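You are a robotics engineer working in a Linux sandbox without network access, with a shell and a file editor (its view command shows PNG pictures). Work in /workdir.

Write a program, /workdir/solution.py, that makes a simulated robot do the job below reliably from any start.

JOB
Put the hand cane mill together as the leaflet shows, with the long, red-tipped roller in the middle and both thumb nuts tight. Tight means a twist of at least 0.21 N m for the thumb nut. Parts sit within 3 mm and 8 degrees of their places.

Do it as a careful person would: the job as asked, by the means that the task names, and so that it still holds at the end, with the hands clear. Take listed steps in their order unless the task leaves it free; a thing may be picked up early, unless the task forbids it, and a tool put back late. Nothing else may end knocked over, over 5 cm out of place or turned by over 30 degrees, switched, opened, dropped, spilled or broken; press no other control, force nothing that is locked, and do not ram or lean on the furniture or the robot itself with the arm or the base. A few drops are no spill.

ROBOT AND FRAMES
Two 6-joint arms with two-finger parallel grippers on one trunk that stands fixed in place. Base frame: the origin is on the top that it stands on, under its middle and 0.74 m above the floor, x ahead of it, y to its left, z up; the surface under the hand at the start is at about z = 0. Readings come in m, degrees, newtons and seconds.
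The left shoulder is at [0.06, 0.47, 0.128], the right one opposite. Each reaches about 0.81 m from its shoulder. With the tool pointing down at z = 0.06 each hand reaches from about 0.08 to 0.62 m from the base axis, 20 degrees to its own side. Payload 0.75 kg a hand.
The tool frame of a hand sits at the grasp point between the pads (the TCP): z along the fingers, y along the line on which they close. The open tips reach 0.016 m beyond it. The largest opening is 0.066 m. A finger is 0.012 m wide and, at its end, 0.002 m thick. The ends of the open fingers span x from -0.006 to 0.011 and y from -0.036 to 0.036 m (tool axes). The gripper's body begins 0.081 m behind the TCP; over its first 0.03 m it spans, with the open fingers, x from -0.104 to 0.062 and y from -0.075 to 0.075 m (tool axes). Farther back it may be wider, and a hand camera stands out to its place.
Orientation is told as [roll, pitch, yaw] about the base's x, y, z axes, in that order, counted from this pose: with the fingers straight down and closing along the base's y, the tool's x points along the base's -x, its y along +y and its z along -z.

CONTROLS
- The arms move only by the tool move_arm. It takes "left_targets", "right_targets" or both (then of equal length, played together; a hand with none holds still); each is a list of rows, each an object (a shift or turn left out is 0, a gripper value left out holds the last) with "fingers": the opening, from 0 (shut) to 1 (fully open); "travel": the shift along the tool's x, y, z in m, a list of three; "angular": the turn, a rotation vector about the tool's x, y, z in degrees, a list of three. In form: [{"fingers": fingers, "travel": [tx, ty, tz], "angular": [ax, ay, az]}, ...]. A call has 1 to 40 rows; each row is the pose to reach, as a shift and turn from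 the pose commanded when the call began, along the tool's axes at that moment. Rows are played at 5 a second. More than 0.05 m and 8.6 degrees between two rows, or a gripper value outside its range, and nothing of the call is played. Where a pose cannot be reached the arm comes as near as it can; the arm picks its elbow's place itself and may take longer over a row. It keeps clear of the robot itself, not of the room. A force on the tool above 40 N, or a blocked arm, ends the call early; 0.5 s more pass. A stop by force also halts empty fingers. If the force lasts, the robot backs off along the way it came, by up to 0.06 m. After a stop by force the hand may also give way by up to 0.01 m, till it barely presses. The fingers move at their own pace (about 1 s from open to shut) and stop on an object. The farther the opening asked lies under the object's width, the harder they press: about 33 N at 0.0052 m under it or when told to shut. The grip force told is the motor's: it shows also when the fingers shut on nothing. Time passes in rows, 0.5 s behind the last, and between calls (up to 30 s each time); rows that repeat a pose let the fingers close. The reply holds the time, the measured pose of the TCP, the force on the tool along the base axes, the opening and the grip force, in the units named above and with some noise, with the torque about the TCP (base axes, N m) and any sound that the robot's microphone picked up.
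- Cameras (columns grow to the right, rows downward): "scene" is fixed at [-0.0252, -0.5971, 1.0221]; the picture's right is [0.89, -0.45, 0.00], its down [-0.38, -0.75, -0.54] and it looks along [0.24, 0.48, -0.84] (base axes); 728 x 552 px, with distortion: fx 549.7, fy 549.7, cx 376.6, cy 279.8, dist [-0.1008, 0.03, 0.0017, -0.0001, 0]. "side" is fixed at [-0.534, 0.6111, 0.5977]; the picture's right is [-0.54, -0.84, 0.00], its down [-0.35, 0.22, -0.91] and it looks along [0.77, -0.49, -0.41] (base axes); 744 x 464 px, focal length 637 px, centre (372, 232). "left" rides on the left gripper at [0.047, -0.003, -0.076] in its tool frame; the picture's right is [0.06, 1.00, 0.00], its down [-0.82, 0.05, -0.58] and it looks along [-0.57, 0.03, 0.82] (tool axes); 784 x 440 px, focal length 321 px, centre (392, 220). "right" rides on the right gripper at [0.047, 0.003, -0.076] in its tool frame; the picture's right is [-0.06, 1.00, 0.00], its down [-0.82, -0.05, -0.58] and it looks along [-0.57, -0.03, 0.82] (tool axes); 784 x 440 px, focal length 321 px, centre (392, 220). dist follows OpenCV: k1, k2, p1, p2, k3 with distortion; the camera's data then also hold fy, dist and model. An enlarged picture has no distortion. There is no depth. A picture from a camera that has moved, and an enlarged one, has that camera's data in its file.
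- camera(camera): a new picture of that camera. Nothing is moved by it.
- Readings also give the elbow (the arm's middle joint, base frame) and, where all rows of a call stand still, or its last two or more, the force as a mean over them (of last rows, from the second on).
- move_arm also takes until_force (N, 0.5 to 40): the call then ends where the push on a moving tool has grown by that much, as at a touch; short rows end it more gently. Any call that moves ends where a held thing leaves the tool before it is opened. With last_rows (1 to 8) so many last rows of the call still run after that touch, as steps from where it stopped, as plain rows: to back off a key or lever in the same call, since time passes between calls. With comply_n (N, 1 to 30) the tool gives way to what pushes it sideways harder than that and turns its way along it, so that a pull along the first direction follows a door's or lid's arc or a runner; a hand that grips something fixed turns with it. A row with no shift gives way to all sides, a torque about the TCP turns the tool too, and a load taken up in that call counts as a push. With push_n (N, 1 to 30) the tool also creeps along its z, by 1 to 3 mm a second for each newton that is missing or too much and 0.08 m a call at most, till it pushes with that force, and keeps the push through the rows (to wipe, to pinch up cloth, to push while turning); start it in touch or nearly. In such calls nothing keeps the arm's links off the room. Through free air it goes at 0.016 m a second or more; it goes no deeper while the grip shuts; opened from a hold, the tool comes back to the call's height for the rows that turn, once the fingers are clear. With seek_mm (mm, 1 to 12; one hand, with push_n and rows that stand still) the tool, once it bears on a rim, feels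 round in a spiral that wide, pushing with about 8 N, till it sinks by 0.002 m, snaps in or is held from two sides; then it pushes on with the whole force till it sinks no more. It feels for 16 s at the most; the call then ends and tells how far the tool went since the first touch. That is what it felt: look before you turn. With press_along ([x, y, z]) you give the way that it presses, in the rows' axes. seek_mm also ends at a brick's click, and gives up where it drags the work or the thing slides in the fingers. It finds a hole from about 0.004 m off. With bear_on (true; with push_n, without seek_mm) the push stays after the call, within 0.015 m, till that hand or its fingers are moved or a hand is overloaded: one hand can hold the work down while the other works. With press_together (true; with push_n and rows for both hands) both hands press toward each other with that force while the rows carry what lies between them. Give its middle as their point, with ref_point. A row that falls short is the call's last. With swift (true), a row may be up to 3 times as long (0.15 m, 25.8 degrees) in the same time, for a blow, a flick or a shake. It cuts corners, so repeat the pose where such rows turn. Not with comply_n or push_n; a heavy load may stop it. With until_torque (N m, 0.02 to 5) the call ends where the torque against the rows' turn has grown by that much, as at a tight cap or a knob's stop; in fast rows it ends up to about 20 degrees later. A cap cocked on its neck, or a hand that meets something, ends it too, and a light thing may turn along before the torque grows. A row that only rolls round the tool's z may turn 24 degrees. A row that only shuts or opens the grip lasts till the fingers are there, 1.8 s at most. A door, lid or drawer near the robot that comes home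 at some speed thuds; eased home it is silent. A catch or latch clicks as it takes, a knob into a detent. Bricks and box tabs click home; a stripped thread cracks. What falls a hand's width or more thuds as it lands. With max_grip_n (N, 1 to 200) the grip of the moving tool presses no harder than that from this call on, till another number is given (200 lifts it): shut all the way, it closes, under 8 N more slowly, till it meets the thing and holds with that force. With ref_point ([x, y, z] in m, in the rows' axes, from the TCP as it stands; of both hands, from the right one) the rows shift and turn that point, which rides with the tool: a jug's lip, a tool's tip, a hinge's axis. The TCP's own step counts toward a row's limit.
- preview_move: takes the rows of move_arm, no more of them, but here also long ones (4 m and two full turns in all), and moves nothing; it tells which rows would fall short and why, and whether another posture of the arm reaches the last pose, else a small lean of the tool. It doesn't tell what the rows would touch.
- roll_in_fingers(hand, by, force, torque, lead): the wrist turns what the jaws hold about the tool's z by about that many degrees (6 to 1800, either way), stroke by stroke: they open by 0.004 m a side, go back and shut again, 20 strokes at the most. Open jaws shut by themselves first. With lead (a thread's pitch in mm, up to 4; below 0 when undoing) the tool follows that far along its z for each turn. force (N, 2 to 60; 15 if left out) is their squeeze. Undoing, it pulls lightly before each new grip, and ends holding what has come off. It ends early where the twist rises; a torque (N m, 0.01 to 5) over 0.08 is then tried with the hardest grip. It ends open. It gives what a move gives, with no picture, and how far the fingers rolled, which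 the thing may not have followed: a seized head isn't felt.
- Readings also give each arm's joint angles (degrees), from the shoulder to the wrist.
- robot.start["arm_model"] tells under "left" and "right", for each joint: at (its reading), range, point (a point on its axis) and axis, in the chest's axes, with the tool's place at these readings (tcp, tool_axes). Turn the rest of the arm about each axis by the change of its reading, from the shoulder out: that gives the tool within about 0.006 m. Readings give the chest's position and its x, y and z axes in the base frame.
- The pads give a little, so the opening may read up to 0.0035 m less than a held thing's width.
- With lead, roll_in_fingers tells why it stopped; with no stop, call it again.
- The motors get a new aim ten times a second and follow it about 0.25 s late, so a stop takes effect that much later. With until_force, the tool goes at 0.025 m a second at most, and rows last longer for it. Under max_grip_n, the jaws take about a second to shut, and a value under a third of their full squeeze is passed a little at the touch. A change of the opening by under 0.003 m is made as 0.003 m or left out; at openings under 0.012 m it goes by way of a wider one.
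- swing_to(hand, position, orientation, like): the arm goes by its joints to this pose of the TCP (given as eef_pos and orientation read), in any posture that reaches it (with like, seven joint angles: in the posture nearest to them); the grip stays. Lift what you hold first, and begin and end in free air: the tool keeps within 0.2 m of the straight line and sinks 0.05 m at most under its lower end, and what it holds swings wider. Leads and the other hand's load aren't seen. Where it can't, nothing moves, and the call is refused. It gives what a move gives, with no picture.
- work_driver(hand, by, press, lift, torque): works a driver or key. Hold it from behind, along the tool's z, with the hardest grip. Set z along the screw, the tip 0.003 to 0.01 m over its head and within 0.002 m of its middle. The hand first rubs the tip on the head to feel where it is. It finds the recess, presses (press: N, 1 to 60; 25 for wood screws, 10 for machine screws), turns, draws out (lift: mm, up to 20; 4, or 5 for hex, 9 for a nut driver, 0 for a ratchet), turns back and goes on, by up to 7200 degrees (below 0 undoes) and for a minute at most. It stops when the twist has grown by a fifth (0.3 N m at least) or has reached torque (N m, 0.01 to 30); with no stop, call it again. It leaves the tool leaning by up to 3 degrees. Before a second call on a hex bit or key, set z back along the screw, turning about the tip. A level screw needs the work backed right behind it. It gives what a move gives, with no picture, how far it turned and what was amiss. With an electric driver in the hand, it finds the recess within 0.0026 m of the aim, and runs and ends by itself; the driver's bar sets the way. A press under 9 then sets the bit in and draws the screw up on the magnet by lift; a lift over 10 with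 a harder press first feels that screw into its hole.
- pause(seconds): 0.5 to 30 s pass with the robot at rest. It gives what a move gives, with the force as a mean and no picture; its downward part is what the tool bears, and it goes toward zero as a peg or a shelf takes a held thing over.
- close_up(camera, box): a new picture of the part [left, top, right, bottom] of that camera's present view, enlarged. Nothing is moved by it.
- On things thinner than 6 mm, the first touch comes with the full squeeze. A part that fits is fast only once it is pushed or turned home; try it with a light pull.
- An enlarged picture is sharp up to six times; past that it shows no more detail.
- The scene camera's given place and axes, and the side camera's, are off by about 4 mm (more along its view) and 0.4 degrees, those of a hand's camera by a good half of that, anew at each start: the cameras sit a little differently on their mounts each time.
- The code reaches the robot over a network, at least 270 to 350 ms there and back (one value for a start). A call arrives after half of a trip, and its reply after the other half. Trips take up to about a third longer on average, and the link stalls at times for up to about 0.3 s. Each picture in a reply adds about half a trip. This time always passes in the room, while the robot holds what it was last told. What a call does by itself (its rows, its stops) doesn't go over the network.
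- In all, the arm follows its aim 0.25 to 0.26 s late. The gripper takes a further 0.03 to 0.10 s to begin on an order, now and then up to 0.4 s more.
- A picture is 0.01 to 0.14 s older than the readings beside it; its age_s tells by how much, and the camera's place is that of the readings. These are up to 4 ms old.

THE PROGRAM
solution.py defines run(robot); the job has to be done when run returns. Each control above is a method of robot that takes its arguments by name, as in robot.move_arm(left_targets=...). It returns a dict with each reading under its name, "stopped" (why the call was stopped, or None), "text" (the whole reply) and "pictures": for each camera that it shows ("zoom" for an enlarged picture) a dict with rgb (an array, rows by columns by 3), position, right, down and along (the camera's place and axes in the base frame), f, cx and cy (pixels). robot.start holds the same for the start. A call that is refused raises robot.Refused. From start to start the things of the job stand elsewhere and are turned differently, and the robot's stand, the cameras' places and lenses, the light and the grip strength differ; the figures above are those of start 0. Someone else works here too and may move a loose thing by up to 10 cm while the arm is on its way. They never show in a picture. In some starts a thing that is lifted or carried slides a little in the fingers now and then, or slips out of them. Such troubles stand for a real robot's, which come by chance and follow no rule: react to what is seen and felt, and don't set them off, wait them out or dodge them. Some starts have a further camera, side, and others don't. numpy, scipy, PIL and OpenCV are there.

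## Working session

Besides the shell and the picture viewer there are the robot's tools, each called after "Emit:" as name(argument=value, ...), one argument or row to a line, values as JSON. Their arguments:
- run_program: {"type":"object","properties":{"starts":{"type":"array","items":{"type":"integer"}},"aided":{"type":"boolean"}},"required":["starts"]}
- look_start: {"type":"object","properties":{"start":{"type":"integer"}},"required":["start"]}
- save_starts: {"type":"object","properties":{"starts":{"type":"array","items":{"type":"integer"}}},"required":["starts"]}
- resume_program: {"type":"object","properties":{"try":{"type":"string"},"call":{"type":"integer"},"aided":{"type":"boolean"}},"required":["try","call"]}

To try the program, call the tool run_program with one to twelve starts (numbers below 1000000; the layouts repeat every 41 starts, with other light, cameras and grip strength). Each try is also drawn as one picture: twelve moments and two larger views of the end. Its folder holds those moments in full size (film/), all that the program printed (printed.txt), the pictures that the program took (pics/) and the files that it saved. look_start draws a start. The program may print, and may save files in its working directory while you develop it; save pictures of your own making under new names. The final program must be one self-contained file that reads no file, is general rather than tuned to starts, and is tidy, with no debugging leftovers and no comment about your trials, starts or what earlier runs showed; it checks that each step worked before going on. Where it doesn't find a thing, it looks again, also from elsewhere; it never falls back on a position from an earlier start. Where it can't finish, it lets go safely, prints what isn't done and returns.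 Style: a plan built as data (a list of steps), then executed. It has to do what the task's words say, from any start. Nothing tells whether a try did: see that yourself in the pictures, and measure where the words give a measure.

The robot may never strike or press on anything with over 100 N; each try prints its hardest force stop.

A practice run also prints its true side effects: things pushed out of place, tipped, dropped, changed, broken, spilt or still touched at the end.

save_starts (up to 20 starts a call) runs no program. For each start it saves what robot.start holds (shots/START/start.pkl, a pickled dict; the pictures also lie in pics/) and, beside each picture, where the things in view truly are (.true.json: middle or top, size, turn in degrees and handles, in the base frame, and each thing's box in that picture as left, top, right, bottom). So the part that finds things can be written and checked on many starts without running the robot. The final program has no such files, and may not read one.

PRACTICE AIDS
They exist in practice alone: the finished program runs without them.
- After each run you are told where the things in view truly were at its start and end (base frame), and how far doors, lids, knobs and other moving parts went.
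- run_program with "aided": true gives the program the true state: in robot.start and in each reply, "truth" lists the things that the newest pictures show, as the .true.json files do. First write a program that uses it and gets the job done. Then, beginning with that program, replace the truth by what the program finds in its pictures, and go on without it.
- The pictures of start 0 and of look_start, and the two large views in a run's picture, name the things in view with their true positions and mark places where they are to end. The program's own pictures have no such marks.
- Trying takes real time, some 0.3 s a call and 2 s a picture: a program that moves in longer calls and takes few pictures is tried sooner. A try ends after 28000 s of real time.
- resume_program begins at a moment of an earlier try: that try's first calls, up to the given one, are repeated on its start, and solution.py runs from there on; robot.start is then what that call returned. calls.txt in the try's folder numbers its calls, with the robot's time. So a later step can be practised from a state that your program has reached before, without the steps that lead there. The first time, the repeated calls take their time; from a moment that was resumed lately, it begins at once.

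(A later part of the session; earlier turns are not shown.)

```bash
cd /workdir && cat src/1_frames.py src/2_shapes.py
```

```text
"""Puts the hand cane mill together.

The parts are found by matching edge models to the pictures.  The same matches calibrate the
arms, whose readings are off by degrees.  The job is the list PLAN; each of its steps picks a
part up (handing it on by way of the table where one grip will not do), fits it and checks it.

Lengths are in mm and angles in degrees.  A pose is a 4 x 4 matrix; a twist is a small change of
pose, a shift followed by a rotation vector in radians.
"""
import contextlib
import functools
import itertools
import math
from collections import Counter
from dataclasses import dataclass

import cv2
import numpy as np
from scipy.linalg import block_diag
from scipy.spatial import ConvexHull
from scipy.spatial.transform import Rotation

X, Y, Z = 0, 1, 2
RANDOM = np.random.default_rng(0)


class Trouble(Exception):
    """Something went otherwise than planned; the step may be tried again."""


# ---------------------------------------------------------------- poses

def shift(x=0, y=0, z=0):
    offset = np.stack(np.broadcast_arrays(x, y, z), -1)
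    pose = np.tile(np.eye(4), offset.shape[:-1] + (1, 1))
    pose[..., :3, 3] = offset
    return pose


def spin(axis, degrees):
    angle = np.radians(degrees)
    pose = np.tile(np.eye(4), np.shape(angle) + (1, 1))
    i, j = (axis + 1) % 3, (axis + 2) % 3
    pose[..., i, i] = pose[..., j, j] = np.cos(angle)
    pose[..., j, i], pose[..., i, j] = np.sin(angle), -np.sin(angle)
    return pose


inverse = np.linalg.inv
IDENTITY = np.eye(4)
DOWNWARD = spin(Y, 180)


def apply(pose, points):
    return np.asarray(points) @ np.swapaxes(pose[..., :3, :3], -1, -2) + pose[..., None, :3, 3]


def nudge(pose, twist):
    moved = pose.copy()
    moved[:3, :3] = cv2.Rodrigues(np.asarray(twist[3:], float))[0] @ pose[:3, :3]
    moved[:3, 3] += twist[:3]
    return moved


def twist_from(start, end):
    turn = Rotation.from_matrix(end[:3, :3] @ start[:3, :3].T)
    return np.r_[end[:3, 3] - start[:3, 3], turn.as_rotvec()]


def spread(mm, degrees):
    """Standard deviations of a twist."""
    return np.r_[np.broadcast_to(mm, 3), np.radians(np.broadcast_to(degrees, 3))]


def lean(pose, axis=Z):
    """Angle between an axis of the pose and the vertical."""
    return np.degrees(np.arccos(np.clip(pose[..., Z, axis], -1, 1)))


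def distance(a, b):
    return np.linalg.norm(np.subtract(a, b), axis=-1)
# ---------------------------------------------------------------- shapes

EDGE_STEP = 0.75


def circle(radius, count, at=(0, 0), phase=0):
    angle = np.radians(phase + np.arange(count) * 360 / count)
    return np.c_[np.cos(angle), np.sin(angle)] * np.reshape(radius, (-1, 1)) + at


def rectangle(x0, x1, y0, y1):
    return np.array([[x0, y0], [x1, y0], [x1, y1], [x0, y1]], float)


class Shape:
    """The edges that a thing shows in pictures, and the convex solids that it fills."""

    def __init__(self):
        self.marks = np.zeros((0, 7))   # point, direction and weight of each bit of edge
        self.walls = []                 # upright cylinders, whose outline depends on the view
        self.solids = []

    def line(self, a, b, weight=1):
        self.marks = np.r_[self.marks, self.stroke(a, b, weight)]
        return self

    @staticmethod
    def stroke(a, b, weight):
        along = np.subtract(b, a)
        length = np.linalg.norm(along)
        count = max(1, round(length / EDGE_STEP))
        points = a + np.outer((np.arange(count) + 0.5) / count, along)
        return np.c_[points, np.tile([*along / length, weight], (count, 1))]

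    def loop(self, corners, z, weight=1):
        for a, b in zip(corners, np.roll(corners, -1, 0)):
            self.line([*a, z], [*b, z], weight)
        return self

    def ring(self, radius, z, at=(0, 0), weight=1):
        return self.loop(circle(radius, round(2 * np.pi * radius / EDGE_STEP), at), z, weight)

    def hull(self, points):
        self.solids.append(ConvexHull(points))
        return self

    def prism(self, corners, z0, z1):
        return self.hull([[*corner, z] for corner in corners for z in (z0, z1)])

    def drum(self, radius, z0, z1, at=(0, 0), weight=1):
        if weight:
            self.walls.append((np.array(at), radius, z0, z1, weight))
        return self.prism(circle(radius, 16, at), z0, z1)

    def edges(self, eye):
        marks = [self.marks]
        for at, radius, z0, z1, weight in self.walls:
            x, y = eye[:2] - at
            if math.hypot(x, y) > 1.15 * radius:
                for side in (1, -1):
                    angle = math.atan2(y, x) + side * math.acos(radius / math.hypot(x, y))
                    foot = at + radius * np.array([math.cos(angle), math.sin(angle)])
                    marks.append(self.stroke([*foot, z0], [*foot, z1], weight))
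        return np.concatenate(marks)

    def planes(self):
        return [np.unique(solid.equations.round(6), axis=0) for solid in self.solids]

    def corners(self):
        return np.concatenate([solid.points for solid in self.solids])

    def core(self):
        """Points well inside."""
        return np.concatenate([0.6 * solid.points + 0.4 * solid.points.mean(0) for solid in self.solids])

    def middle(self):
        return (self.corners.min(0) + self.corners.max(0)) / 2

    def radius(self):
        return distance(self.corners, self.middle).max()

    @functools.cache
    def skin(self, spacing):
        """Points all over the surface."""
        points = []
        for solid in self.solids:
            for a, b, c in solid.points[solid.simplices]:
                count = int(2 * max(distance(a, b), distance(a, c)) / spacing) + 2
                u, v = np.mgrid[0:1:count * 1j, 0:1:count * 1j].reshape(2, -1, 1)
                points.append((a + u * (b - a) + v * (c - a))[(u + v)[:, 0] < 1.001])
        points = np.concatenate(points)
        chosen = np.unique(np.round(points / spacing), axis=0, return_index=True)[1]
        return np.r_[self.corners, points[chosen]]


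def pierce(planes, origins, directions):
    """Where rays enter and leave a convex solid; they miss it if they leave first."""
    outside = origins @ planes[:, :3].T + planes[:, 3] + 0.05
    rate = directions @ planes[:, :3].T
    rate = np.where(np.abs(rate) < 1e-9, 1e-9, rate)
    crossing = -outside / rate
    return (np.where(rate < 0, crossing, -np.inf).max(-1),
            np.where(rate > 0, crossing, np.inf).min(-1))


PITCH, STUD_Y, STUD_TOP = 49.5, 105, 139.3
BEARING_TOP, ROLLER_SEAT, TUBE_SEAT, PLATE_SEAT, PLATE_TOP = 36, 21, 30, 109, 121
BUSH_SEAT, GEAR_SEAT, CRANK_SEAT = 109, 127, 149
SHORT_ROLLER, LONG_ROLLER = 128.5, 149.5


def add_flange(shape, top, at=(0, 0)):
    shape.ring(15, top, at).ring(8.65, top, at).ring(7.3, top - 1.3, at, 0.5)
    return shape.ring(15, top - 6, at, 0.5).drum(15, top - 6, top - 1.4, at)


def base_shape():
    shape = Shape()
    for y in (-PITCH, 0, PITCH):
        add_flange(shape, BEARING_TOP, (0, y)).ring(21, 30, (0, y), 0.7).drum(21, 16, 30, (0, y), 0.5)
    for side in (-1, 1):
        stud = (0, side * STUD_Y)
        shape.ring(15, 29.8, stud, 0.7).drum(15, 16, 29.8, stud, 0.5).ring(3.15, STUD_TOP, stud)
        shape.drum(4, 30, 119, stud).drum(4, 119, STUD_TOP - 1, stud, 0).ring(4.65, 10.6, (0, side * 147.2))
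        tab = [[x, side * y, 7.7] for x, y in ((-11.7, 137), (-11.7, 156.8), (11.7, 156.8), (11.7, 137))]
        for a, b in zip(tab, tab[1:]):
            shape.line(a, b, 0.3)
        shape.prism(rectangle(-11.7, 11.7, side * 134, side * 156.8), 0, 7.7)
        shape.prism(rectangle(-54.5, 54.5, side * 129.5, side * 134.5), 0, 26.4)
        shape.prism(rectangle(side * 49.5, side * 54.5, -134.5, 134.5), 0, 26.4)
    tray = rectangle(-54.5, 54.5, -134.5, 134.5)
    shape.loop(tray, 26.4, 0.3).loop(tray, 1, 0.2).loop(rectangle(-49.5, 49.5, -129.5, 129.5), 26.4, 0.2)
    return shape.prism(tray, 0, 16).prism(rectangle(-74, -48, -16, 16), 8, 27)


def roller_shape(length):
    shape = Shape().drum(7, 0, 15).ring(7, 1, weight=0.5)
    shape.drum(23.85, 16.3, 83.5).ring(23.4, 16.3).ring(22.8, 84.3)
    shape.drum(7, 84, 104.5).ring(7, 84.3, weight=0.5).ring(7, 105, weight=0.5)
    hexagon = circle(6.5, 6, phase=30)
    shape.loop(circle(4.85, 6, phase=30), length, 2).loop(hexagon, length - 1.5, 2)
    for corner in hexagon:
        shape.line([*corner, 106], [*corner, length - 1.5])
    if length == LONG_ROLLER:
        shape.ring(3.5, length + 0.3, weight=3)
    return shape.prism(hexagon, 104, length - 1.5)


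def tube_shape():
    shape = Shape().drum(10, 1.2, 77.8)
    for z, inward in ((0, 1), (79, -1)):
        shape.ring(10, z).ring(5.7, z).ring(4.45, z + inward, weight=0.5)
    return shape


def plate_shape():
    shape, outline = Shape(), rectangle(-125, 125, -25, 25)
    for z in (0, 12):
        shape.loop(outline, z, 0.6)
        for x, radius in ((-STUD_Y, 4.8), (-PITCH, 10.85), (0, 10.85), (PITCH, 10.85), (STUD_Y, 4.8)):
            shape.ring(radius, z, (x, 0), 1.5)
    return shape.prism(outline, 0, 12)


def nut_shape():
    shape, outline = Shape(), circle(15.05 - 0.9 * np.cos(np.arange(64) * np.pi / 4), 64)
    shape.loop(outline, 17).loop(outline, 4.8).ring(4.7, 17, weight=0.4).drum(9, 0, 4.8, weight=0)
    return shape.drum(14.1, 4.8, 17, weight=0).prism(circle(15.9, 8, phase=22.5), 7, 15)


def bush_shape():
    shape = add_flange(Shape(), 18).drum(10, 1.4, 12)
    return shape.ring(10, 0.7, weight=0.7).ring(8.5, 0, weight=0.7).ring(10, 12, weight=0.5)


def gear_shape():
    teeth = np.stack([circle(radius, 24, phase=phase) for radius, phase in
                      ((22.8, -5.2), (25.1, -1.9), (25.1, 1.9), (22.8, 5.2))], 1).reshape(-1, 2)
    shape, bore = Shape(), circle(6.8, 6, phase=30)
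    shape.loop(teeth, 12, 0.5).loop(teeth, 0, 0.3).loop(bore, 22, 3)
    shape.ring(13.45, 22).ring(13.45, 12, weight=0.5).drum(13.45, 12, 22)
    return shape.drum(23.5, 0, 12, weight=0)


def crank_shape():
    shape, knob = Shape(), (105, 0)
    shape.ring(15, 18).ring(15, 0, weight=0.5).drum(15, 0, 18).loop(circle(6.9, 6, phase=30), 18)
    shape.ring(12.85, 15.5, knob).ring(12.85, 2.5, knob, 0.5).drum(12.85, 2.5, 15.5, knob)
    shape.drum(11.4, 26, 61, knob).drum(9, 15.5, 73, knob, 0)
    for y in (-8.5, 8.5):
        shape.line([15, y, 14.3], [92, y, 14.3]).line([15, y, 4.5], [92, y, 4.5], 0.5)
    return shape.prism(rectangle(10, 95, -8.5, 8.5), 4.5, 14.3)


def block_shape():
    outline = rectangle(-165, 165, -35, 35)
    shape = Shape().loop(outline, 21.7).loop(outline, 0, 0.3).prism(outline, 0, 21.7)
    for x in (-130, -50, 30):
        shape.ring(7.7, 21.7, (x, 0), 3)
    return shape.drum(4, 21, 40, (90, 0), 0).drum(4, 21, 40, (140, 0), 0)


def leaflet_shape():
    """A board that leans back on a prop, with a grid of drawings on it."""
    def on_board(points):
        return apply(shift(0, -96, 1) @ spin(X, 59.1), np.insert(points, Z, 0, -1))

    board = on_board(rectangle(-210, 210, 2, 306))
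    shape = Shape().hull(np.r_[board, [[x, 96, 0] for x in (-210, 210)]])
    rules = ([[(-202, y), (202, y)] for y in (10.4, 98.6, 186, 273.8)]
             + [[(x, 98.6 if abs(x) == 101 else 10.4), (x, 273.8)] for x in (-202, -101, 0, 101, 202)])
    for a, b in [*zip(board, np.roll(board, 1, 0)), *on_board(np.array(rules))]:
        shape.line(a, b)
    return shape


def finger_shape():
    """In the tool's axes, with its pad at y = 0."""
    outline = ((6.5, 0, 16), (6.5, 2.5, 16), (29, 0, -45), (29, 24, -48), (24, 0, -81), (24, 29, -70))
    return Shape().hull([[side * x, y, z] for side in (1, -1) for x, y, z in outline])


def palm_shape():
    shape = Shape().prism(rectangle(-28, 28, -76, 76), -104, -78)
    shape.prism(rectangle(33, 63, -12, 12), -100, -68)
    return shape.prism(rectangle(-105, -25, -24, 24), -160, -96).drum(38, -230, -104, weight=0)


def stand_shape():
    """The robot's trunk and the feet of its arms, in the base frame."""
    shape = Shape().hull([[*corner, z] for z, x in ((0, 0), (130, 0), (700, -150))
                          for corner in circle(50, 12, (x, 0))])
    for y in (-470, 470):
        shape.drum(112, 0, 14, (60, y), 0).drum(78, 0, 170, (60, y), 0)
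        shape.prism(rectangle(-160, 0, y - 75, y + 75), 0, 65)
    return shape


FINGER, PALM, STAND = finger_shape(), palm_shape(), stand_shape()
LIMB = Shape().prism(rectangle(-35, 330, -55, 55), -40, 40)
WALL = Shape().prism(rectangle(0, 120, -1300, 1300), 0, 1500)


def finger_poses(gap):
    return [turn @ shift(y=gap / 2) for turn in (IDENTITY, spin(Z, 180))]


@functools.cache
def hand_skin(gap, spacing):
    fingers = [apply(pose, FINGER.skin(spacing * 0.7)) for pose in finger_poses(gap)]
    return np.concatenate(fingers + [PALM.skin(spacing * 1.5)])


# ---------------------------------------------------------------- kinds of things

@dataclass(frozen=True, eq=False)
class Grip:
    pose: np.ndarray    # of the tool, in the part's frame
    width: float
    cost: float


def grips(point, width, depth, angles, turns=(0,), cost=0):
    """Pinches of a point, `depth` short of the fingertips, from several angles off the z axis."""
    return [Grip(shift(*point) @ spin(Z, turn) @ spin(Y, angle) @ DOWNWARD @ shift(z=depth - 16), width, cost)
            for turn in turns for angle in sorted({*angles, *(-a for a in angles)})]


@dataclass(frozen=True, eq=False)
class Kind:
    name: str
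    shape: Shape
    rests: tuple = (IDENTITY,)  # the ways in which it can lie on the table, upright first
    grips: tuple = ()
    turns: int = 1              # it fits in so many evenly spaced turns about its z axis
    period: float = 360         # the range of turns in which it has to be looked for
    easy_tilt: float = 20       # a tilt of the tool that is as bad as one more handing on
    seen: float = 0.42          # support from which a match is believed
    hue: float = None           # in degrees, if it has a strong colour


def resting(shape, *angles):
    """Poses of a shape on the table, leaning by these angles, its middle over the origin."""
    poses = []
    for angle in angles:
        pose = spin(Y, angle) @ shift(*-shape.middle)
        poses.append(shift(z=-apply(pose, shape.corners)[:, Z].min()) @ pose)
    return tuple(poses)


SLIGHT, MODERATE, STEEP = (0, 7, 14, 21), (0, 7, 14, 21, 29, 37, 45), (45, 60, 75, 90, 105, 120, 135)
ALL_ROUND = MODERATE + STEEP + (150, 165, 179)


RED, AMBER, GREEN = 4, 36, 131


def roller_kind(name, length):
    holds = grips((0, 0, 98), 14, 8, MODERATE) + grips((0, 0, 53), 48, 12, STEEP, cost=0.3)
    return part_kind(name, roller_shape(length), (90,), holds, turns=24, period=60, easy_tilt=30, seen=0.3)


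def part_kind(name, shape, leans, holds, **details):
    return Kind(name, shape, (IDENTITY, *resting(shape, *leans)), holds, **details)


BASE = Kind('base', base_shape(), period=180, hue=GREEN)
BLOCK = Kind('draining block', block_shape(), hue=AMBER)
LEAFLET = Kind('leaflet', leaflet_shape(), (spin(Z, -90),), period=100, seen=0.47)
SHORT, LONG = roller_kind('short roller', SHORT_ROLLER), roller_kind('long roller', LONG_ROLLER)
TUBE = part_kind('spacer tube', tube_shape(), (90,),
                 grips((0, 0, 64), 20, 8, MODERATE) + grips((0, 0, 42), 20, 6, STEEP, cost=0.3),
                 turns=24, period=0, easy_tilt=30)
PLATE = part_kind('bridge plate', plate_shape(), (), grips((0, 0, 7.5), 50, 5, MODERATE),
                  turns=2, period=180, easy_tilt=25, hue=GREEN)
NUT = part_kind('thumb nut', nut_shape(), (90, 180), grips((0, 0, 11.5), 30, 5.5, ALL_ROUND),
                turns=8, period=45, seen=0.35)
BUSH = part_kind('bronze bush', bush_shape(), (69, 180), grips((0, 0, 15), 30, 3.5, ALL_ROUND),
                 turns=24, period=0, hue=AMBER)
GEAR = part_kind('gear', gear_shape(), (90, 180),
                 grips((0, 0, 18), 27, 3.5, SLIGHT, (0, 15, 30, 45))
                 + grips((0, 0, 8), 50, 4, ALL_ROUND[3:], (0, 30), cost=0.3), turns=6, period=60)
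CRANK = part_kind('crank', crank_shape(), (), grips((38, 0, 9), 17, 5.5, MODERATE, (0, 180)), easy_tilt=30, hue=RED)
```

```bash
cd /workdir && cat src/3_vision.py src/4_arms.py
```

```text
# ---------------------------------------------------------------- matching shapes to pictures

class Picture:
    """A picture without distortion, and what is known of where it was taken."""

    def __init__(self, camera, data, blockers=()):
        self.camera, self.blockers = camera, list(blockers)     # (shape, pose) in the camera's frame
        self.rgb, self.focal = data['rgb'], float(data['f'])
        self.centre = np.array([data['cx'], data['cy']]) - 0.5
        self.size = np.array(self.rgb.shape[1::-1])
        self.read_pose = read_camera_pose(data)
        if data.get('dist') is not None:
            matrix = np.array([[self.focal, 0, self.centre[0]],
                               [0, data.get('fy', self.focal), self.centre[1]], [0, 0, 1]])
            self.rgb = cv2.undistort(self.rgb, matrix, np.array(data['dist']))

    @property
    def view(self):
        """The pose from which it was truly taken."""
        return self.camera.view(self.read_pose)

    def view_rates(self):
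        """How that pose changes with each of the camera's errors."""
        view = self.view
        return np.column_stack([twist_from(view, self.camera.view(self.read_pose, change)) / 1e-5
                                for change in 1e-5 * np.eye(len(self.camera.errors))])

    def pixels(self, points):
        """Where points, given in the camera's frame, appear."""
        return self.centre + self.focal * points[..., :2] / np.maximum(points[..., 2:], 1e-3)

    def shows(self, points, border=3):
        pixels = self.pixels(points)
        return (points[..., Z] > 20) & ((pixels > border) & (pixels < self.size - 1 - border)).all(-1)

    def tinted(self, hue):
        """1 where the picture has about this hue, else 0."""
        hues, saturation, _ = cv2.split(cv2.cvtColor(self.rgb.astype(np.float32), cv2.COLOR_RGB2HSV))
        return ((np.abs((hues - hue + 180) % 360 - 180) < 18) & (saturation > 0.3)).astype(np.float32)


def read_camera_pose(data):
    u, _, v = np.linalg.svd(np.column_stack([data['right'], data['down'], data['along']]))
    pose = shift(*np.multiply(data['position'], 1000))
    pose[:3, :3] = u @ v
    return pose


@functools.lru_cache(maxsize=2)
class Edges:
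    """The edges in a picture."""

    def __init__(self, picture):
        level = cv2.GaussianBlur(20 * np.sqrt(picture.rgb.astype(np.float32) + 8), (0, 0), 1)
        self.slope_x = cv2.Scharr(level, -1, 1, 0, scale=1 / 32)
        self.slope_y = cv2.Scharr(level, -1, 0, 1, scale=1 / 32)
        xx, yy, xy = (cv2.transform(a * b, np.ones((1, 3))) for a, b in (
            (self.slope_x, self.slope_x), (self.slope_y, self.slope_y), (self.slope_x, self.slope_y)))
        self.noise = max(0.5, math.sqrt(np.median((xx + yy)[::4, ::4])))
        self.fields = {1: np.dstack([xx - yy, 2 * xy]) / (xx + yy + 9 * self.noise ** 2)[..., None]}
        self.clear = np.ones(xx.shape, np.float32)  # where the robot does not block the view
        for shape, pose in picture.blockers:
            for solid in shape.solids * (shape in (FINGER, PALM, LIMB)):
                corners = apply(pose, solid.points)
                if corners[:, Z].min() > 0:
                    cv2.fillConvexPoly(self.clear, cv2.convexHull(picture.pixels(corners).astype(np.int32)), 0)

    def field(self, blur):
        """Edge directions as vectors at twice their angle, smeared over `blur` pixels."""
        if blur not in self.fields:
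            smeared = cv2.GaussianBlur(self.fields[1], (0, 0), 0.9 * blur) * (0.6 * blur)
            self.fields[blur] = smeared / np.sqrt(1 + smeared[..., :1] ** 2 + smeared[..., 1:] ** 2)
        return self.fields[blur]

    def snap(self, pixels, normals, reach):
        """How far along each normal the likeliest edge lies, and how clear it is."""
        steps = np.arange(-int(2 * reach + 2), int(2 * reach + 2) + 0.1, 0.5)
        tangents = normals[:, ::-1] * (1, -1)
        probes = pixels[:, None] + steps[:, None] * normals[:, None]
        x, y = (sum(sample(slope, probes + aside * tangents[:, None]) for aside in (-1.5, 0, 1.5)) / 3
                for slope in (self.slope_x, self.slope_y))
        across, along = (np.linalg.norm(x * way[:, :1, None] + y * way[:, 1:, None], axis=2)
                         for way in (normals, tangents))
        inner = across[:, 1:-1]
        strength = np.maximum(inner - 1.5 * along[:, 1:-1] - 0.3 * self.noise, 0)
        clarity = (inner >= across[:, :-2]) * (inner > across[:, 2:]) * strength / (strength + 2 * self.noise)
        row, best = np.arange(len(pixels)), np.argmax(clarity * np.exp(-0.5 * (steps[1:-1] / reach) ** 2), 1)
        a, b, c = (across[row, best + i] for i in range(3))
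        return steps[best + 1] + 0.25 * np.clip((a - c) / np.minimum(a - 2 * b + c, -1e-6), -1, 1), clarity[row, best]


def sample(image, pixels):
    return cv2.remap(image, np.ascontiguousarray(pixels, np.float32), None, cv2.INTER_LINEAR)


def doubled(normals):
    x, y = normals[..., 0], normals[..., 1]
    return np.stack([x * x - y * y, 2 * x * y], -1)


def hidden(points, things):
    """Which points lie behind one of the (shape, pose) pairs; all is in the camera's frame."""
    lengths = np.linalg.norm(points, axis=1)
    covered = np.zeros(len(points), bool)
    for shape, pose in things:
        middle = apply(pose, shape.middle)[0]
        near = np.flatnonzero(~covered & (middle @ middle - (points @ middle / lengths) ** 2 < shape.radius ** 2))
        if len(near):
            back = inverse(pose)
            rays = points[near] @ back[:3, :3].T
            for planes in shape.planes:
                enter, leave = pierce(planes, back[:3, 3], rays)
                covered[near] |= (np.minimum(leave, 1) - np.maximum(enter, 0)) * lengths[near] > 0.3
    return covered


class Outline:
    """The edges of a shape that should show in a picture, if it has about the given pose."""

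    def __init__(self, picture, shape, pose, blockers, count):
        marks = shape.edges(inverse(pose)[:3, 3])
        points = apply(pose, marks[:, :3])
        ends = apply(pose, marks[:, :3] + EDGE_STEP * marks[:, 3:6])
        lengths = distance(picture.pixels(points), picture.pixels(ends)) * picture.shows(points)
        self.spacing = max(2.5, lengths.sum() / count / 2)
        tally = np.floor(np.cumsum(np.minimum(lengths / self.spacing, 1)) + 1e-6)
        chosen = np.flatnonzero(np.diff(tally, prepend=0) > 0)
        self.marks = marks[chosen[~hidden(points[chosen], [(shape, pose), *blockers])]]
        self.picture, self.weights = picture, self.marks[:, 6]
        self.length = self.weights.sum() * self.spacing

    def project(self, pose):
        """Pixels and normals of the edges, and how the pixels move with a twist of the pose."""
        points = apply(pose, self.marks[:, :3])
        pixels = self.picture.pixels(points)
        tangents = self.picture.pixels(points + 0.01 * self.marks[:, 3:6] @ pose[:3, :3].T) - pixels
        normals = tangents[:, ::-1] * (-1, 1) / (np.linalg.norm(tangents, axis=1, keepdims=True) + 1e-12)
        rates = np.concatenate([np.tile(np.eye(2), (len(points), 1, 1)),
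                                -points[:, :2, None] / points[:, 2:, None]], 2)
        rates *= self.picture.focal / points[:, 2:, None]
        return pixels, normals, np.concatenate([rates, np.cross((points - pose[:3, 3])[:, None], rates)], 2)

    def search(self, pose, root):
        """The best few guesses, coarse to fine; a guess g stands for the twist root @ g."""
        pixels, normals, rates = self.project(pose)
        rates = rates @ root
        across = np.einsum('ni,nik->nk', normals, rates)
        metric = across.T @ across / len(pixels) + 1e-9 * np.eye(6)
        if np.trace(metric) < 1:
            return np.zeros((1, 6))
        wanted = (doubled(normals) * self.weights[:, None] / self.weights.sum()).astype(np.float32).ravel()
        rates, pixels = rates.reshape(-1, 6).T.astype(np.float32), pixels.astype(np.float32).ravel()
        coarsest = int(2 ** np.clip(round(math.log2(np.trace(metric) / 16) / 2), 0, 3))
        count = 4 * np.prod(np.sqrt(1 + 16 * np.linalg.eigvalsh(metric) / coarsest ** 2))
        guesses = np.r_[np.zeros((1, 6)), 1.2 * RANDOM.normal(size=(int(np.clip(count, 300, 12000)), 6))]
        for blur in [b for b in (8, 8, 4, 4, 2, 2, 1, 1) if b <= coarsest]:
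            probes = (guesses.astype(np.float32) @ rates + pixels).reshape(len(guesses), -1, 2)
            scores = sample(Edges(self.picture).field(blur), probes).reshape(len(guesses), -1) @ wanted
            front = guesses[np.argsort(ODDNESS * (guesses ** 2).sum(1) - scores)[:150]]
            best = front[thinned(front @ np.linalg.cholesky(metric), 1.2 * blur, 12)]
            jitter = np.linalg.cholesky(inverse(4 * np.eye(6) + 4 * metric / blur ** 2))
            children = np.repeat(best, 900 // len(best), 0)
            guesses = np.r_[best, children + RANDOM.normal(size=children.shape) @ jitter.T]
        return best[:3]

    def refine(self, pose, root, guess, reaches):
        """Least squares on the nearest edges; gives the guess, its information and its support."""
        coarse = max(1, self.picture.focal / np.median(apply(pose, self.marks[:, :3])[:, Z]) / 6)
        for reach in coarse * np.array(reaches):
            pixels, normals, rates = self.project(nudge(pose, root @ guess))
            rates = np.einsum('ni,nik->nk', normals, rates)
            offsets, clarity = Edges(self.picture).snap(pixels, normals, reach)
            found = self.weights * clarity * np.clip(1 - (offsets / reach / 2) ** 2, 0, 1) ** 2
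            weighted = rates.T * found * min(1, self.spacing / 5) * (reaches[-1] / reach) ** 2
            information = weighted @ rates
            guess = guess + np.linalg.solve(root.T @ information @ root + np.eye(6),
                                            root.T @ weighted @ offsets - guess)
        return guess, information, found.sum() / self.weights.sum()


ODDNESS = 0.004     # support that a match forfeits per squared standard deviation


def thinned(points, apart, count):
    """Indices of the first points that keep their distance from all earlier ones."""
    free, chosen = np.ones(len(points), bool), []
    while free.any() and len(chosen) < count:
        chosen.append(free.argmax())
        free &= distance(points, points[chosen[-1]]) > apart
    return chosen


@dataclass
class Match:
    kind: Kind
    pose: np.ndarray                # in the camera's frame
    information: np.ndarray = None
    support: float = 0              # share of the expected edges that are there
    surprise: float = 0             # standard deviations from what was expected
    length: float = 0               # pixels of expected edge

    @property
    def merit(self):
        return self.support - ODDNESS * self.surprise ** 2

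    @property
    def sound(self):
        return self.support >= self.kind.seen and self.surprise < 4.5 and self.length > 50


def match(picture, kind, pose, covariance, blockers):
    """Fits a thing that is expected at a pose in the camera's frame."""
    root = np.linalg.cholesky(covariance + 1e-10 * np.eye(6))
    outline = Outline(picture, kind.shape, pose, blockers, 160)
    if len(outline.marks) < 12:
        return Match(kind, pose)
    fits = [outline.refine(pose, root, guess, (1.5, 1, 0.8)) for guess in outline.search(pose, root)]
    guess = max(fits, key=lambda fit: fit[2] - ODDNESS * fit[0] @ fit[0])[0]
    outline = Outline(picture, kind.shape, nudge(pose, root @ guess), blockers, 320)
    if len(outline.marks) < 12:
        return Match(kind, pose)
    guess, information, support = outline.refine(pose, root, guess, (1.5, 1.2, 1, 0.8, 0.8))
    return Match(kind, nudge(pose, root @ guess), information, support, np.linalg.norm(guess), outline.length)


def sphere_points(count):
    height = np.linspace(-1, 1, 2 * count + 1)[1::2]
    angle = np.arange(count) * np.pi * (3 - math.sqrt(5))
    return np.c_[np.sqrt(1 - height ** 2)[:, None] * np.c_[np.cos(angle), np.sin(angle)], height]


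DIRECTIONS = sphere_points(160)


@functools.cache
def sketch(shape, direction):
    """A few edge marks that show from one of the DIRECTIONS; long parallel edges get less than their share."""
    eye = shape.middle + max(450, 3 * shape.radius) * DIRECTIONS[direction]
    marks = shape.edges(eye)
    marks = marks[~hidden(marks[:, :3] - eye, [(shape, shift(*-eye))])]
    share = marks[:, 6] * np.linalg.norm(np.cross(marks[:, 3:6], DIRECTIONS[direction]), axis=1)
    parallel = np.abs(marks[:, 3:6] @ DIRECTIONS.T).argmax(1)
    tally = np.cumsum(share / np.sqrt(np.maximum(np.bincount(parallel, share), 0.12 * share.sum()))[parallel])
    count = int(np.clip(share.sum() / 8, 36, 70))
    return marks[np.searchsorted(tally, (np.arange(count) + 0.5) / count * tally[-1])].astype(np.float32)


def rough_fits(picture, shape, poses, slack):
    """How well the picture bears out each of many poses, to within `slack` mm, and the share that shows."""
    eyes = -np.einsum('nji,nj->ni', poses[:, :3, :3], poses[:, :3, 3]) - shape.middle
    levels = np.clip(np.log2(slack * picture.focal / np.linalg.norm(eyes, axis=1)), 0, 3).round().astype(int)
    keys = 4 * (eyes @ DIRECTIONS.T).argmax(1) + levels
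    edges, scores, shares = Edges(picture), np.zeros(len(poses)), np.zeros(len(poses))
    for key in np.unique(keys):
        marks, group = sketch(shape, key // 4), np.flatnonzero(keys == key)
        for rows in np.array_split(group, len(group) // 1000 + 1):
            frames = poses[rows, :3].swapaxes(0, 1).astype(np.float32)
            x, y, z = frames[..., :3] @ marks[:, :3].T + frames[..., 3:]
            dx, dy, dz = frames[..., :3] @ marks[:, 3:6].T
            z = np.maximum(z, 1)
            x, y = x / z, y / z
            dx, dy = dx - x * dz, dy - y * dz
            pixels = cv2.merge([picture.focal * x + float(picture.centre[0]), picture.focal * y + float(picture.centre[1])])
            (cosine, sine), clear = cv2.split(sample(edges.field(2 ** (key % 4)), pixels)), sample(edges.clear, pixels)
            agreement = (cosine * (dy * dy - dx * dx) - 2 * sine * dx * dy) / (dx * dx + dy * dy + 1e-6)
            scores[rows], shares[rows] = (clear * agreement).mean(1), clear.mean(1)
    return scores, shares


def leaders(shape, poses, scores, apart, count):
    """The best poses that differ clearly from each other."""
    best = poses[np.argsort(-scores)[:4000]]
    ends = shape.corners[[shape.corners[:, Z].argmin(), shape.corners[:, Z].argmax()]] * (0, 0, 1)
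    if np.ptp(shape.corners[:, X]) > 2 * np.ptp(shape.corners[:, Y]) or shape.radius > 100:
        ends = shape.corners[[shape.corners[:, X].argmin(), shape.corners[:, X].argmax()]]
    return best[thinned(apply(best, ends).reshape(len(best), -1), apart, count)]
# ---------------------------------------------------------------- cameras and arms

class Camera:
    """A fixed camera; `errors` says how far it sits from where it is said to be."""
    doubt = spread(5, 0.5)

    def __init__(self, robot, name):
        self.robot, self.name = robot, name
        self.errors = np.zeros(len(self.doubt))

    def picture(self, arms, box=None):
        """A new picture, or an enlarged part of one, in which these arms may stand in the way."""
        if box is None:
            data = self.robot.camera(camera=self.name)['pictures'][self.name]
        else:
            data = self.robot.close_up(camera=self.name, box=[float(v) for v in box])['pictures']['zoom']
        back = inverse(self.view(read_camera_pose(data)))
        arms = sorted(arms, key=lambda arm: arm is not self)
        return Picture(self, data, [(shape, back @ pose) for arm in arms for shape, pose in arm.solids(arm is self)])

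    def view(self, read_pose, change=0):
        """Where the camera truly is when its pose reads so."""
        return nudge(read_pose, self.errors + change)

    def correct(self, change):
        self.errors = self.errors + change


UPPER_ARM, CROOK, FOREARM, HAND = math.hypot(60, 300), math.degrees(math.atan2(60, 300)), 300, 200
FULL_GAP = 66
LOAD = 2    # where in an arm's solids the held part stands
JOINT_LOW, JOINT_HIGH = np.array([-64, -98, 27, -120, 12, -169]), np.array([75.5, 66, 168, 120, 123, 169])
JOINT_EASE = np.array([4, 10, 22, 40, 15, 8])       # so near a limit a posture counts as strained
JOINT_LEVER = np.array([8, 8, 5, 3.5, 3.5, 1.3])    # mm that the hand moves per degree


class Arm(Camera):
    """An arm and its camera.  Its errors are joint offsets and twists of its foot and its camera."""
    doubt = np.r_[1.2, 0.5, 0.6, 3.5, 1.2, 3.5, spread((4, 4, 1), 0.35), spread(2.5, 0.25)]

    def __init__(self, robot, name):
        super().__init__(robot, name)
        self.side = -1 if name == 'left' else 1
        self.shoulder = shift(60, -470 * self.side, 128)
        self.lag = np.zeros(6)      # what the joints trail by, beyond sag and friction
        self.aim = None             # the commanded pose, to which rows are relative
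        self.astray = True          # whether that pose is known only roughly
        self.load = None
        self.note(robot.start)
        self.lens = inverse(self.read_pose) @ read_camera_pose(robot.start['pictures'][name])

    def links(self, joints):
        """Poses of the elbow, the wrist and the tool, seen from the shoulder."""
        q = np.moveaxis(joints, -1, 0)
        elbow = spin(Z, self.side * q[0]) @ spin(Y, q[1]) @ shift(60, 0, 300) @ spin(Y, q[2] - 90)
        wrist = elbow @ shift(FOREARM) @ spin(X, self.side * q[3]) @ spin(Y, q[4]) @ spin(X, self.side * q[5])
        return elbow, wrist, wrist @ shift(HAND) @ spin(Y, 90)

    def solve(self, tool):
        """Joints for tool poses seen from the shoulder; not a number where out of reach."""
        x, y, z = np.moveaxis(tool[..., :3, 3] - HAND * tool[..., :3, Z], -1, 0)
        span = np.sqrt(x * x + y * y + z * z)
        with np.errstate(invalid='ignore'):
            rise = np.arccos((UPPER_ARM ** 2 + span ** 2 - FOREARM ** 2) / (2 * UPPER_ARM * span))
            bend = np.arccos((UPPER_ARM ** 2 + FOREARM ** 2 - span ** 2) / (2 * UPPER_ARM * FOREARM))
        waist = np.degrees(np.arctan2(y, x))
        shoulder = np.degrees(np.arctan2(np.hypot(x, y), z) - rise) - CROOK
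        elbow = 180 + CROOK - np.degrees(bend)
        rest = spin(Y, 90 - shoulder - elbow) @ spin(Z, -waist) @ tool @ spin(Y, -90)
        return np.stack([self.side * waist, shoulder, elbow,
                         self.side * np.degrees(np.arctan2(rest[..., 1, 0], -rest[..., 2, 0])),
                         np.degrees(np.arccos(np.clip(rest[..., 0, 0], -1, 1))),
                         self.side * np.degrees(np.arctan2(rest[..., 0, 1], rest[..., 0, 2]))], -1)

    @property
    def foot(self):
        return nudge(self.shoulder, self.errors[6:12])

    @property
    def mount(self):
        return nudge(self.lens, self.errors[12:])

    def pose_at(self, joints):
        """Where the tool truly is when the joints read so."""
        return self.foot @ self.links(joints + self.errors[:6])[-1]

    def joints_for(self, tool):
        return self.solve(inverse(self.foot) @ tool) - self.errors[:6]

    @property
    def pose(self):
        return self.pose_at(self.joints)

    def view(self, read_pose, change=0):
        errors = self.errors + change
        joints = self.solve(inverse(self.shoulder) @ read_pose @ inverse(self.lens))
        tool = nudge(self.shoulder, errors[6:12]) @ self.links(joints + errors[:6])[-1]
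        return tool @ nudge(self.lens, errors[12:])

    def solids(self, own_view=False):
        """The (shape, pose) of its fingers, of what they hold and, but for its own view, of the rest."""
        tool = self.pose
        solids = [(FINGER, tool @ pose) for pose in finger_poses(self.gap)]
        if self.load:
            solids.append((self.load.kind.shape, tool @ self.load.in_hand))
        if not own_view:
            forearm = self.foot @ self.links(self.joints)[0]
            upper_arm = forearm @ spin(Y, CROOK - self.joints[2]) @ shift(-UPPER_ARM)
            solids += [(PALM, tool), (LIMB, forearm), (LIMB, upper_arm)]
        return solids

    @staticmethod
    def strain(joints):
        """0 for an easy posture, more near the limits and infinite beyond them."""
        slack = np.minimum(joints - JOINT_LOW, JOINT_HIGH - joints) / JOINT_EASE
        return np.where((slack > 0).all(-1), (np.clip(1 - slack, 0, 1) ** 2).sum(-1), np.inf)

    def note(self, reply):
        roll, pitch, yaw = reply[self.name + '_orientation']
        place = shift(*np.multiply(reply[self.name + '_eef_pos'], 1000))
        self.read_pose = place @ spin(Z, yaw) @ spin(Y, pitch) @ spin(X, roll) @ DOWNWARD
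        self.joints = self.solve(inverse(self.shoulder) @ self.read_pose)
        self.gap = 1000 * reply[self.name + '_finger_gap']
        return reply

    def lose_aim(self):
        self.aim, self.astray = self.read_pose, True

    def swing(self, joints):
        """Goes to a posture by the robot's own means, after which the commanded pose is known."""
        aim = self.shoulder @ self.links(joints)[-1]
        angles = Rotation.from_matrix((aim @ DOWNWARD)[:3, :3]).as_euler('xyz', degrees=True)
        reply = self.note(self.robot.swing_to(hand=self.name, position=(aim[:3, 3] / 1000).tolist(),
                                              orientation=angles.tolist(), like=np.insert(joints, 2, 0).tolist()))
        self.aim, self.astray = aim, False
        self.check(reply)

    def check(self, reply):
        if reply['stopped'] or 'out of reach' in reply['text']:
            self.lose_aim()
            raise Trouble(f"{self.name} arm stopped: {reply['stopped'] or 'out of reach'}")

    def send(self, aims, **settings):
        rows = []
        for aim in aims:
            twist = twist_from(IDENTITY, inverse(self.aim) @ aim)
            rows.append(dict(travel=(twist[:3] / 1000).tolist(), angular=np.degrees(twist[3:]).tolist(), **settings))
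        reply = self.note(self.robot.move_arm(**{self.name + '_targets': rows}))
        self.aim = aims[-1]
        self.check(reply)

    def set_gap(self, gap):
        self.send([self.aim] * 2, fingers=float(np.clip(gap / FULL_GAP, 0, 1)))

    def roll(self, gap, degrees, **limits):
        """Sets the fingers and rolls the hand; gives the twist that it ends with, or None if a limit ended it."""
        angles = np.linspace(0, degrees, int(abs(degrees) / 23) + 2)[1:]
        rows = [dict(fingers=gap / FULL_GAP)] * 2 + [dict(angular=[0, 0, float(angle)]) for angle in angles]
        reply = self.note(self.robot.move_arm(**{self.name + '_targets': rows}, **limits))
        if reply['stopped']:
            return self.lose_aim()
        self.aim = self.aim @ spin(Z, degrees)
        return reply[self.name + '_wrist_torque'][Z]

    def roll_to(self, gap, angle, **limits):
        return self.roll(gap, angle - self.side * self.joints[5], **limits)

    def play(self, path, heading, learn=True):
        """Runs through postures, leading each joint by its sag and its friction."""
        sag = 0.0036 * (np.linalg.norm(self.links(path)[1][:, :2, 3], axis=1, keepdims=True) - 80)
        centre = path - self.lag - sag * (0, 1, 0, 0, 0, 0) - (0, 0, 0.45, 0, 0, 0)
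        friction = (0.15, 0.55, 0.5, 0.15, 0.15, 0.1) + sag * (0, 0.4, 0, 0, 0, 0)
        way = heading * JOINT_LEVER
        led = centre + friction * np.clip(way / (0.1 * np.abs(way).max() + 1e-9), -1, 1)
        self.send(self.shoulder @ self.links(np.r_[led, led[[-1, -1]], centre[-1:]])[-1])
        if learn:
            self.lag = self.lag + 0.4 * np.clip(self.joints - path[-1], -1.5, 1.5)

    def travel(self, joints):
        """A smooth move, straight in the joints."""
        start, change = self.joints, joints - self.joints
        poses = self.pose_at(start + np.linspace(0, 1, 9)[:, None] * change)
        steps = np.array([twist_from(a, b) for a, b in zip(poses, poses[1:])])
        rows = 8 * max(np.linalg.norm(steps[:, :3], axis=1).max() / 21,
                       np.degrees(np.linalg.norm(steps[:, 3:], axis=1)).max() / 4.4)
        pieces = int(rows / 33) + 1
        time = np.linspace(0, 1, int(rows / pieces) + 4)[1:, None]
        for piece in range(pieces):
            self.play(start + change * (piece + time * time * (3 - 2 * time)) / pieces, change)

    def glide(self, tool, pace=5, learn=True):
        """A slow move along a straight line, at `pace` mm a row."""
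        twist = twist_from(tool, self.pose)
        turn = np.degrees(np.linalg.norm(twist[3:]))
        if turn < 1:
            twist[3:] = 0
        rows = min(36, int(max(np.linalg.norm(twist[:3]) / pace, turn / 2.5)) + 1)
        path = self.joints_for(np.array([nudge(tool, twist * left) for left in np.linspace(1, 0, rows + 1)]))
        if np.isnan(path).any() or np.abs(np.diff(path, axis=0)).max() > 12:
            raise Trouble(f'{self.name} arm cannot move straight there')
        self.play(path[1:], path[-1] - path[0], learn)
```

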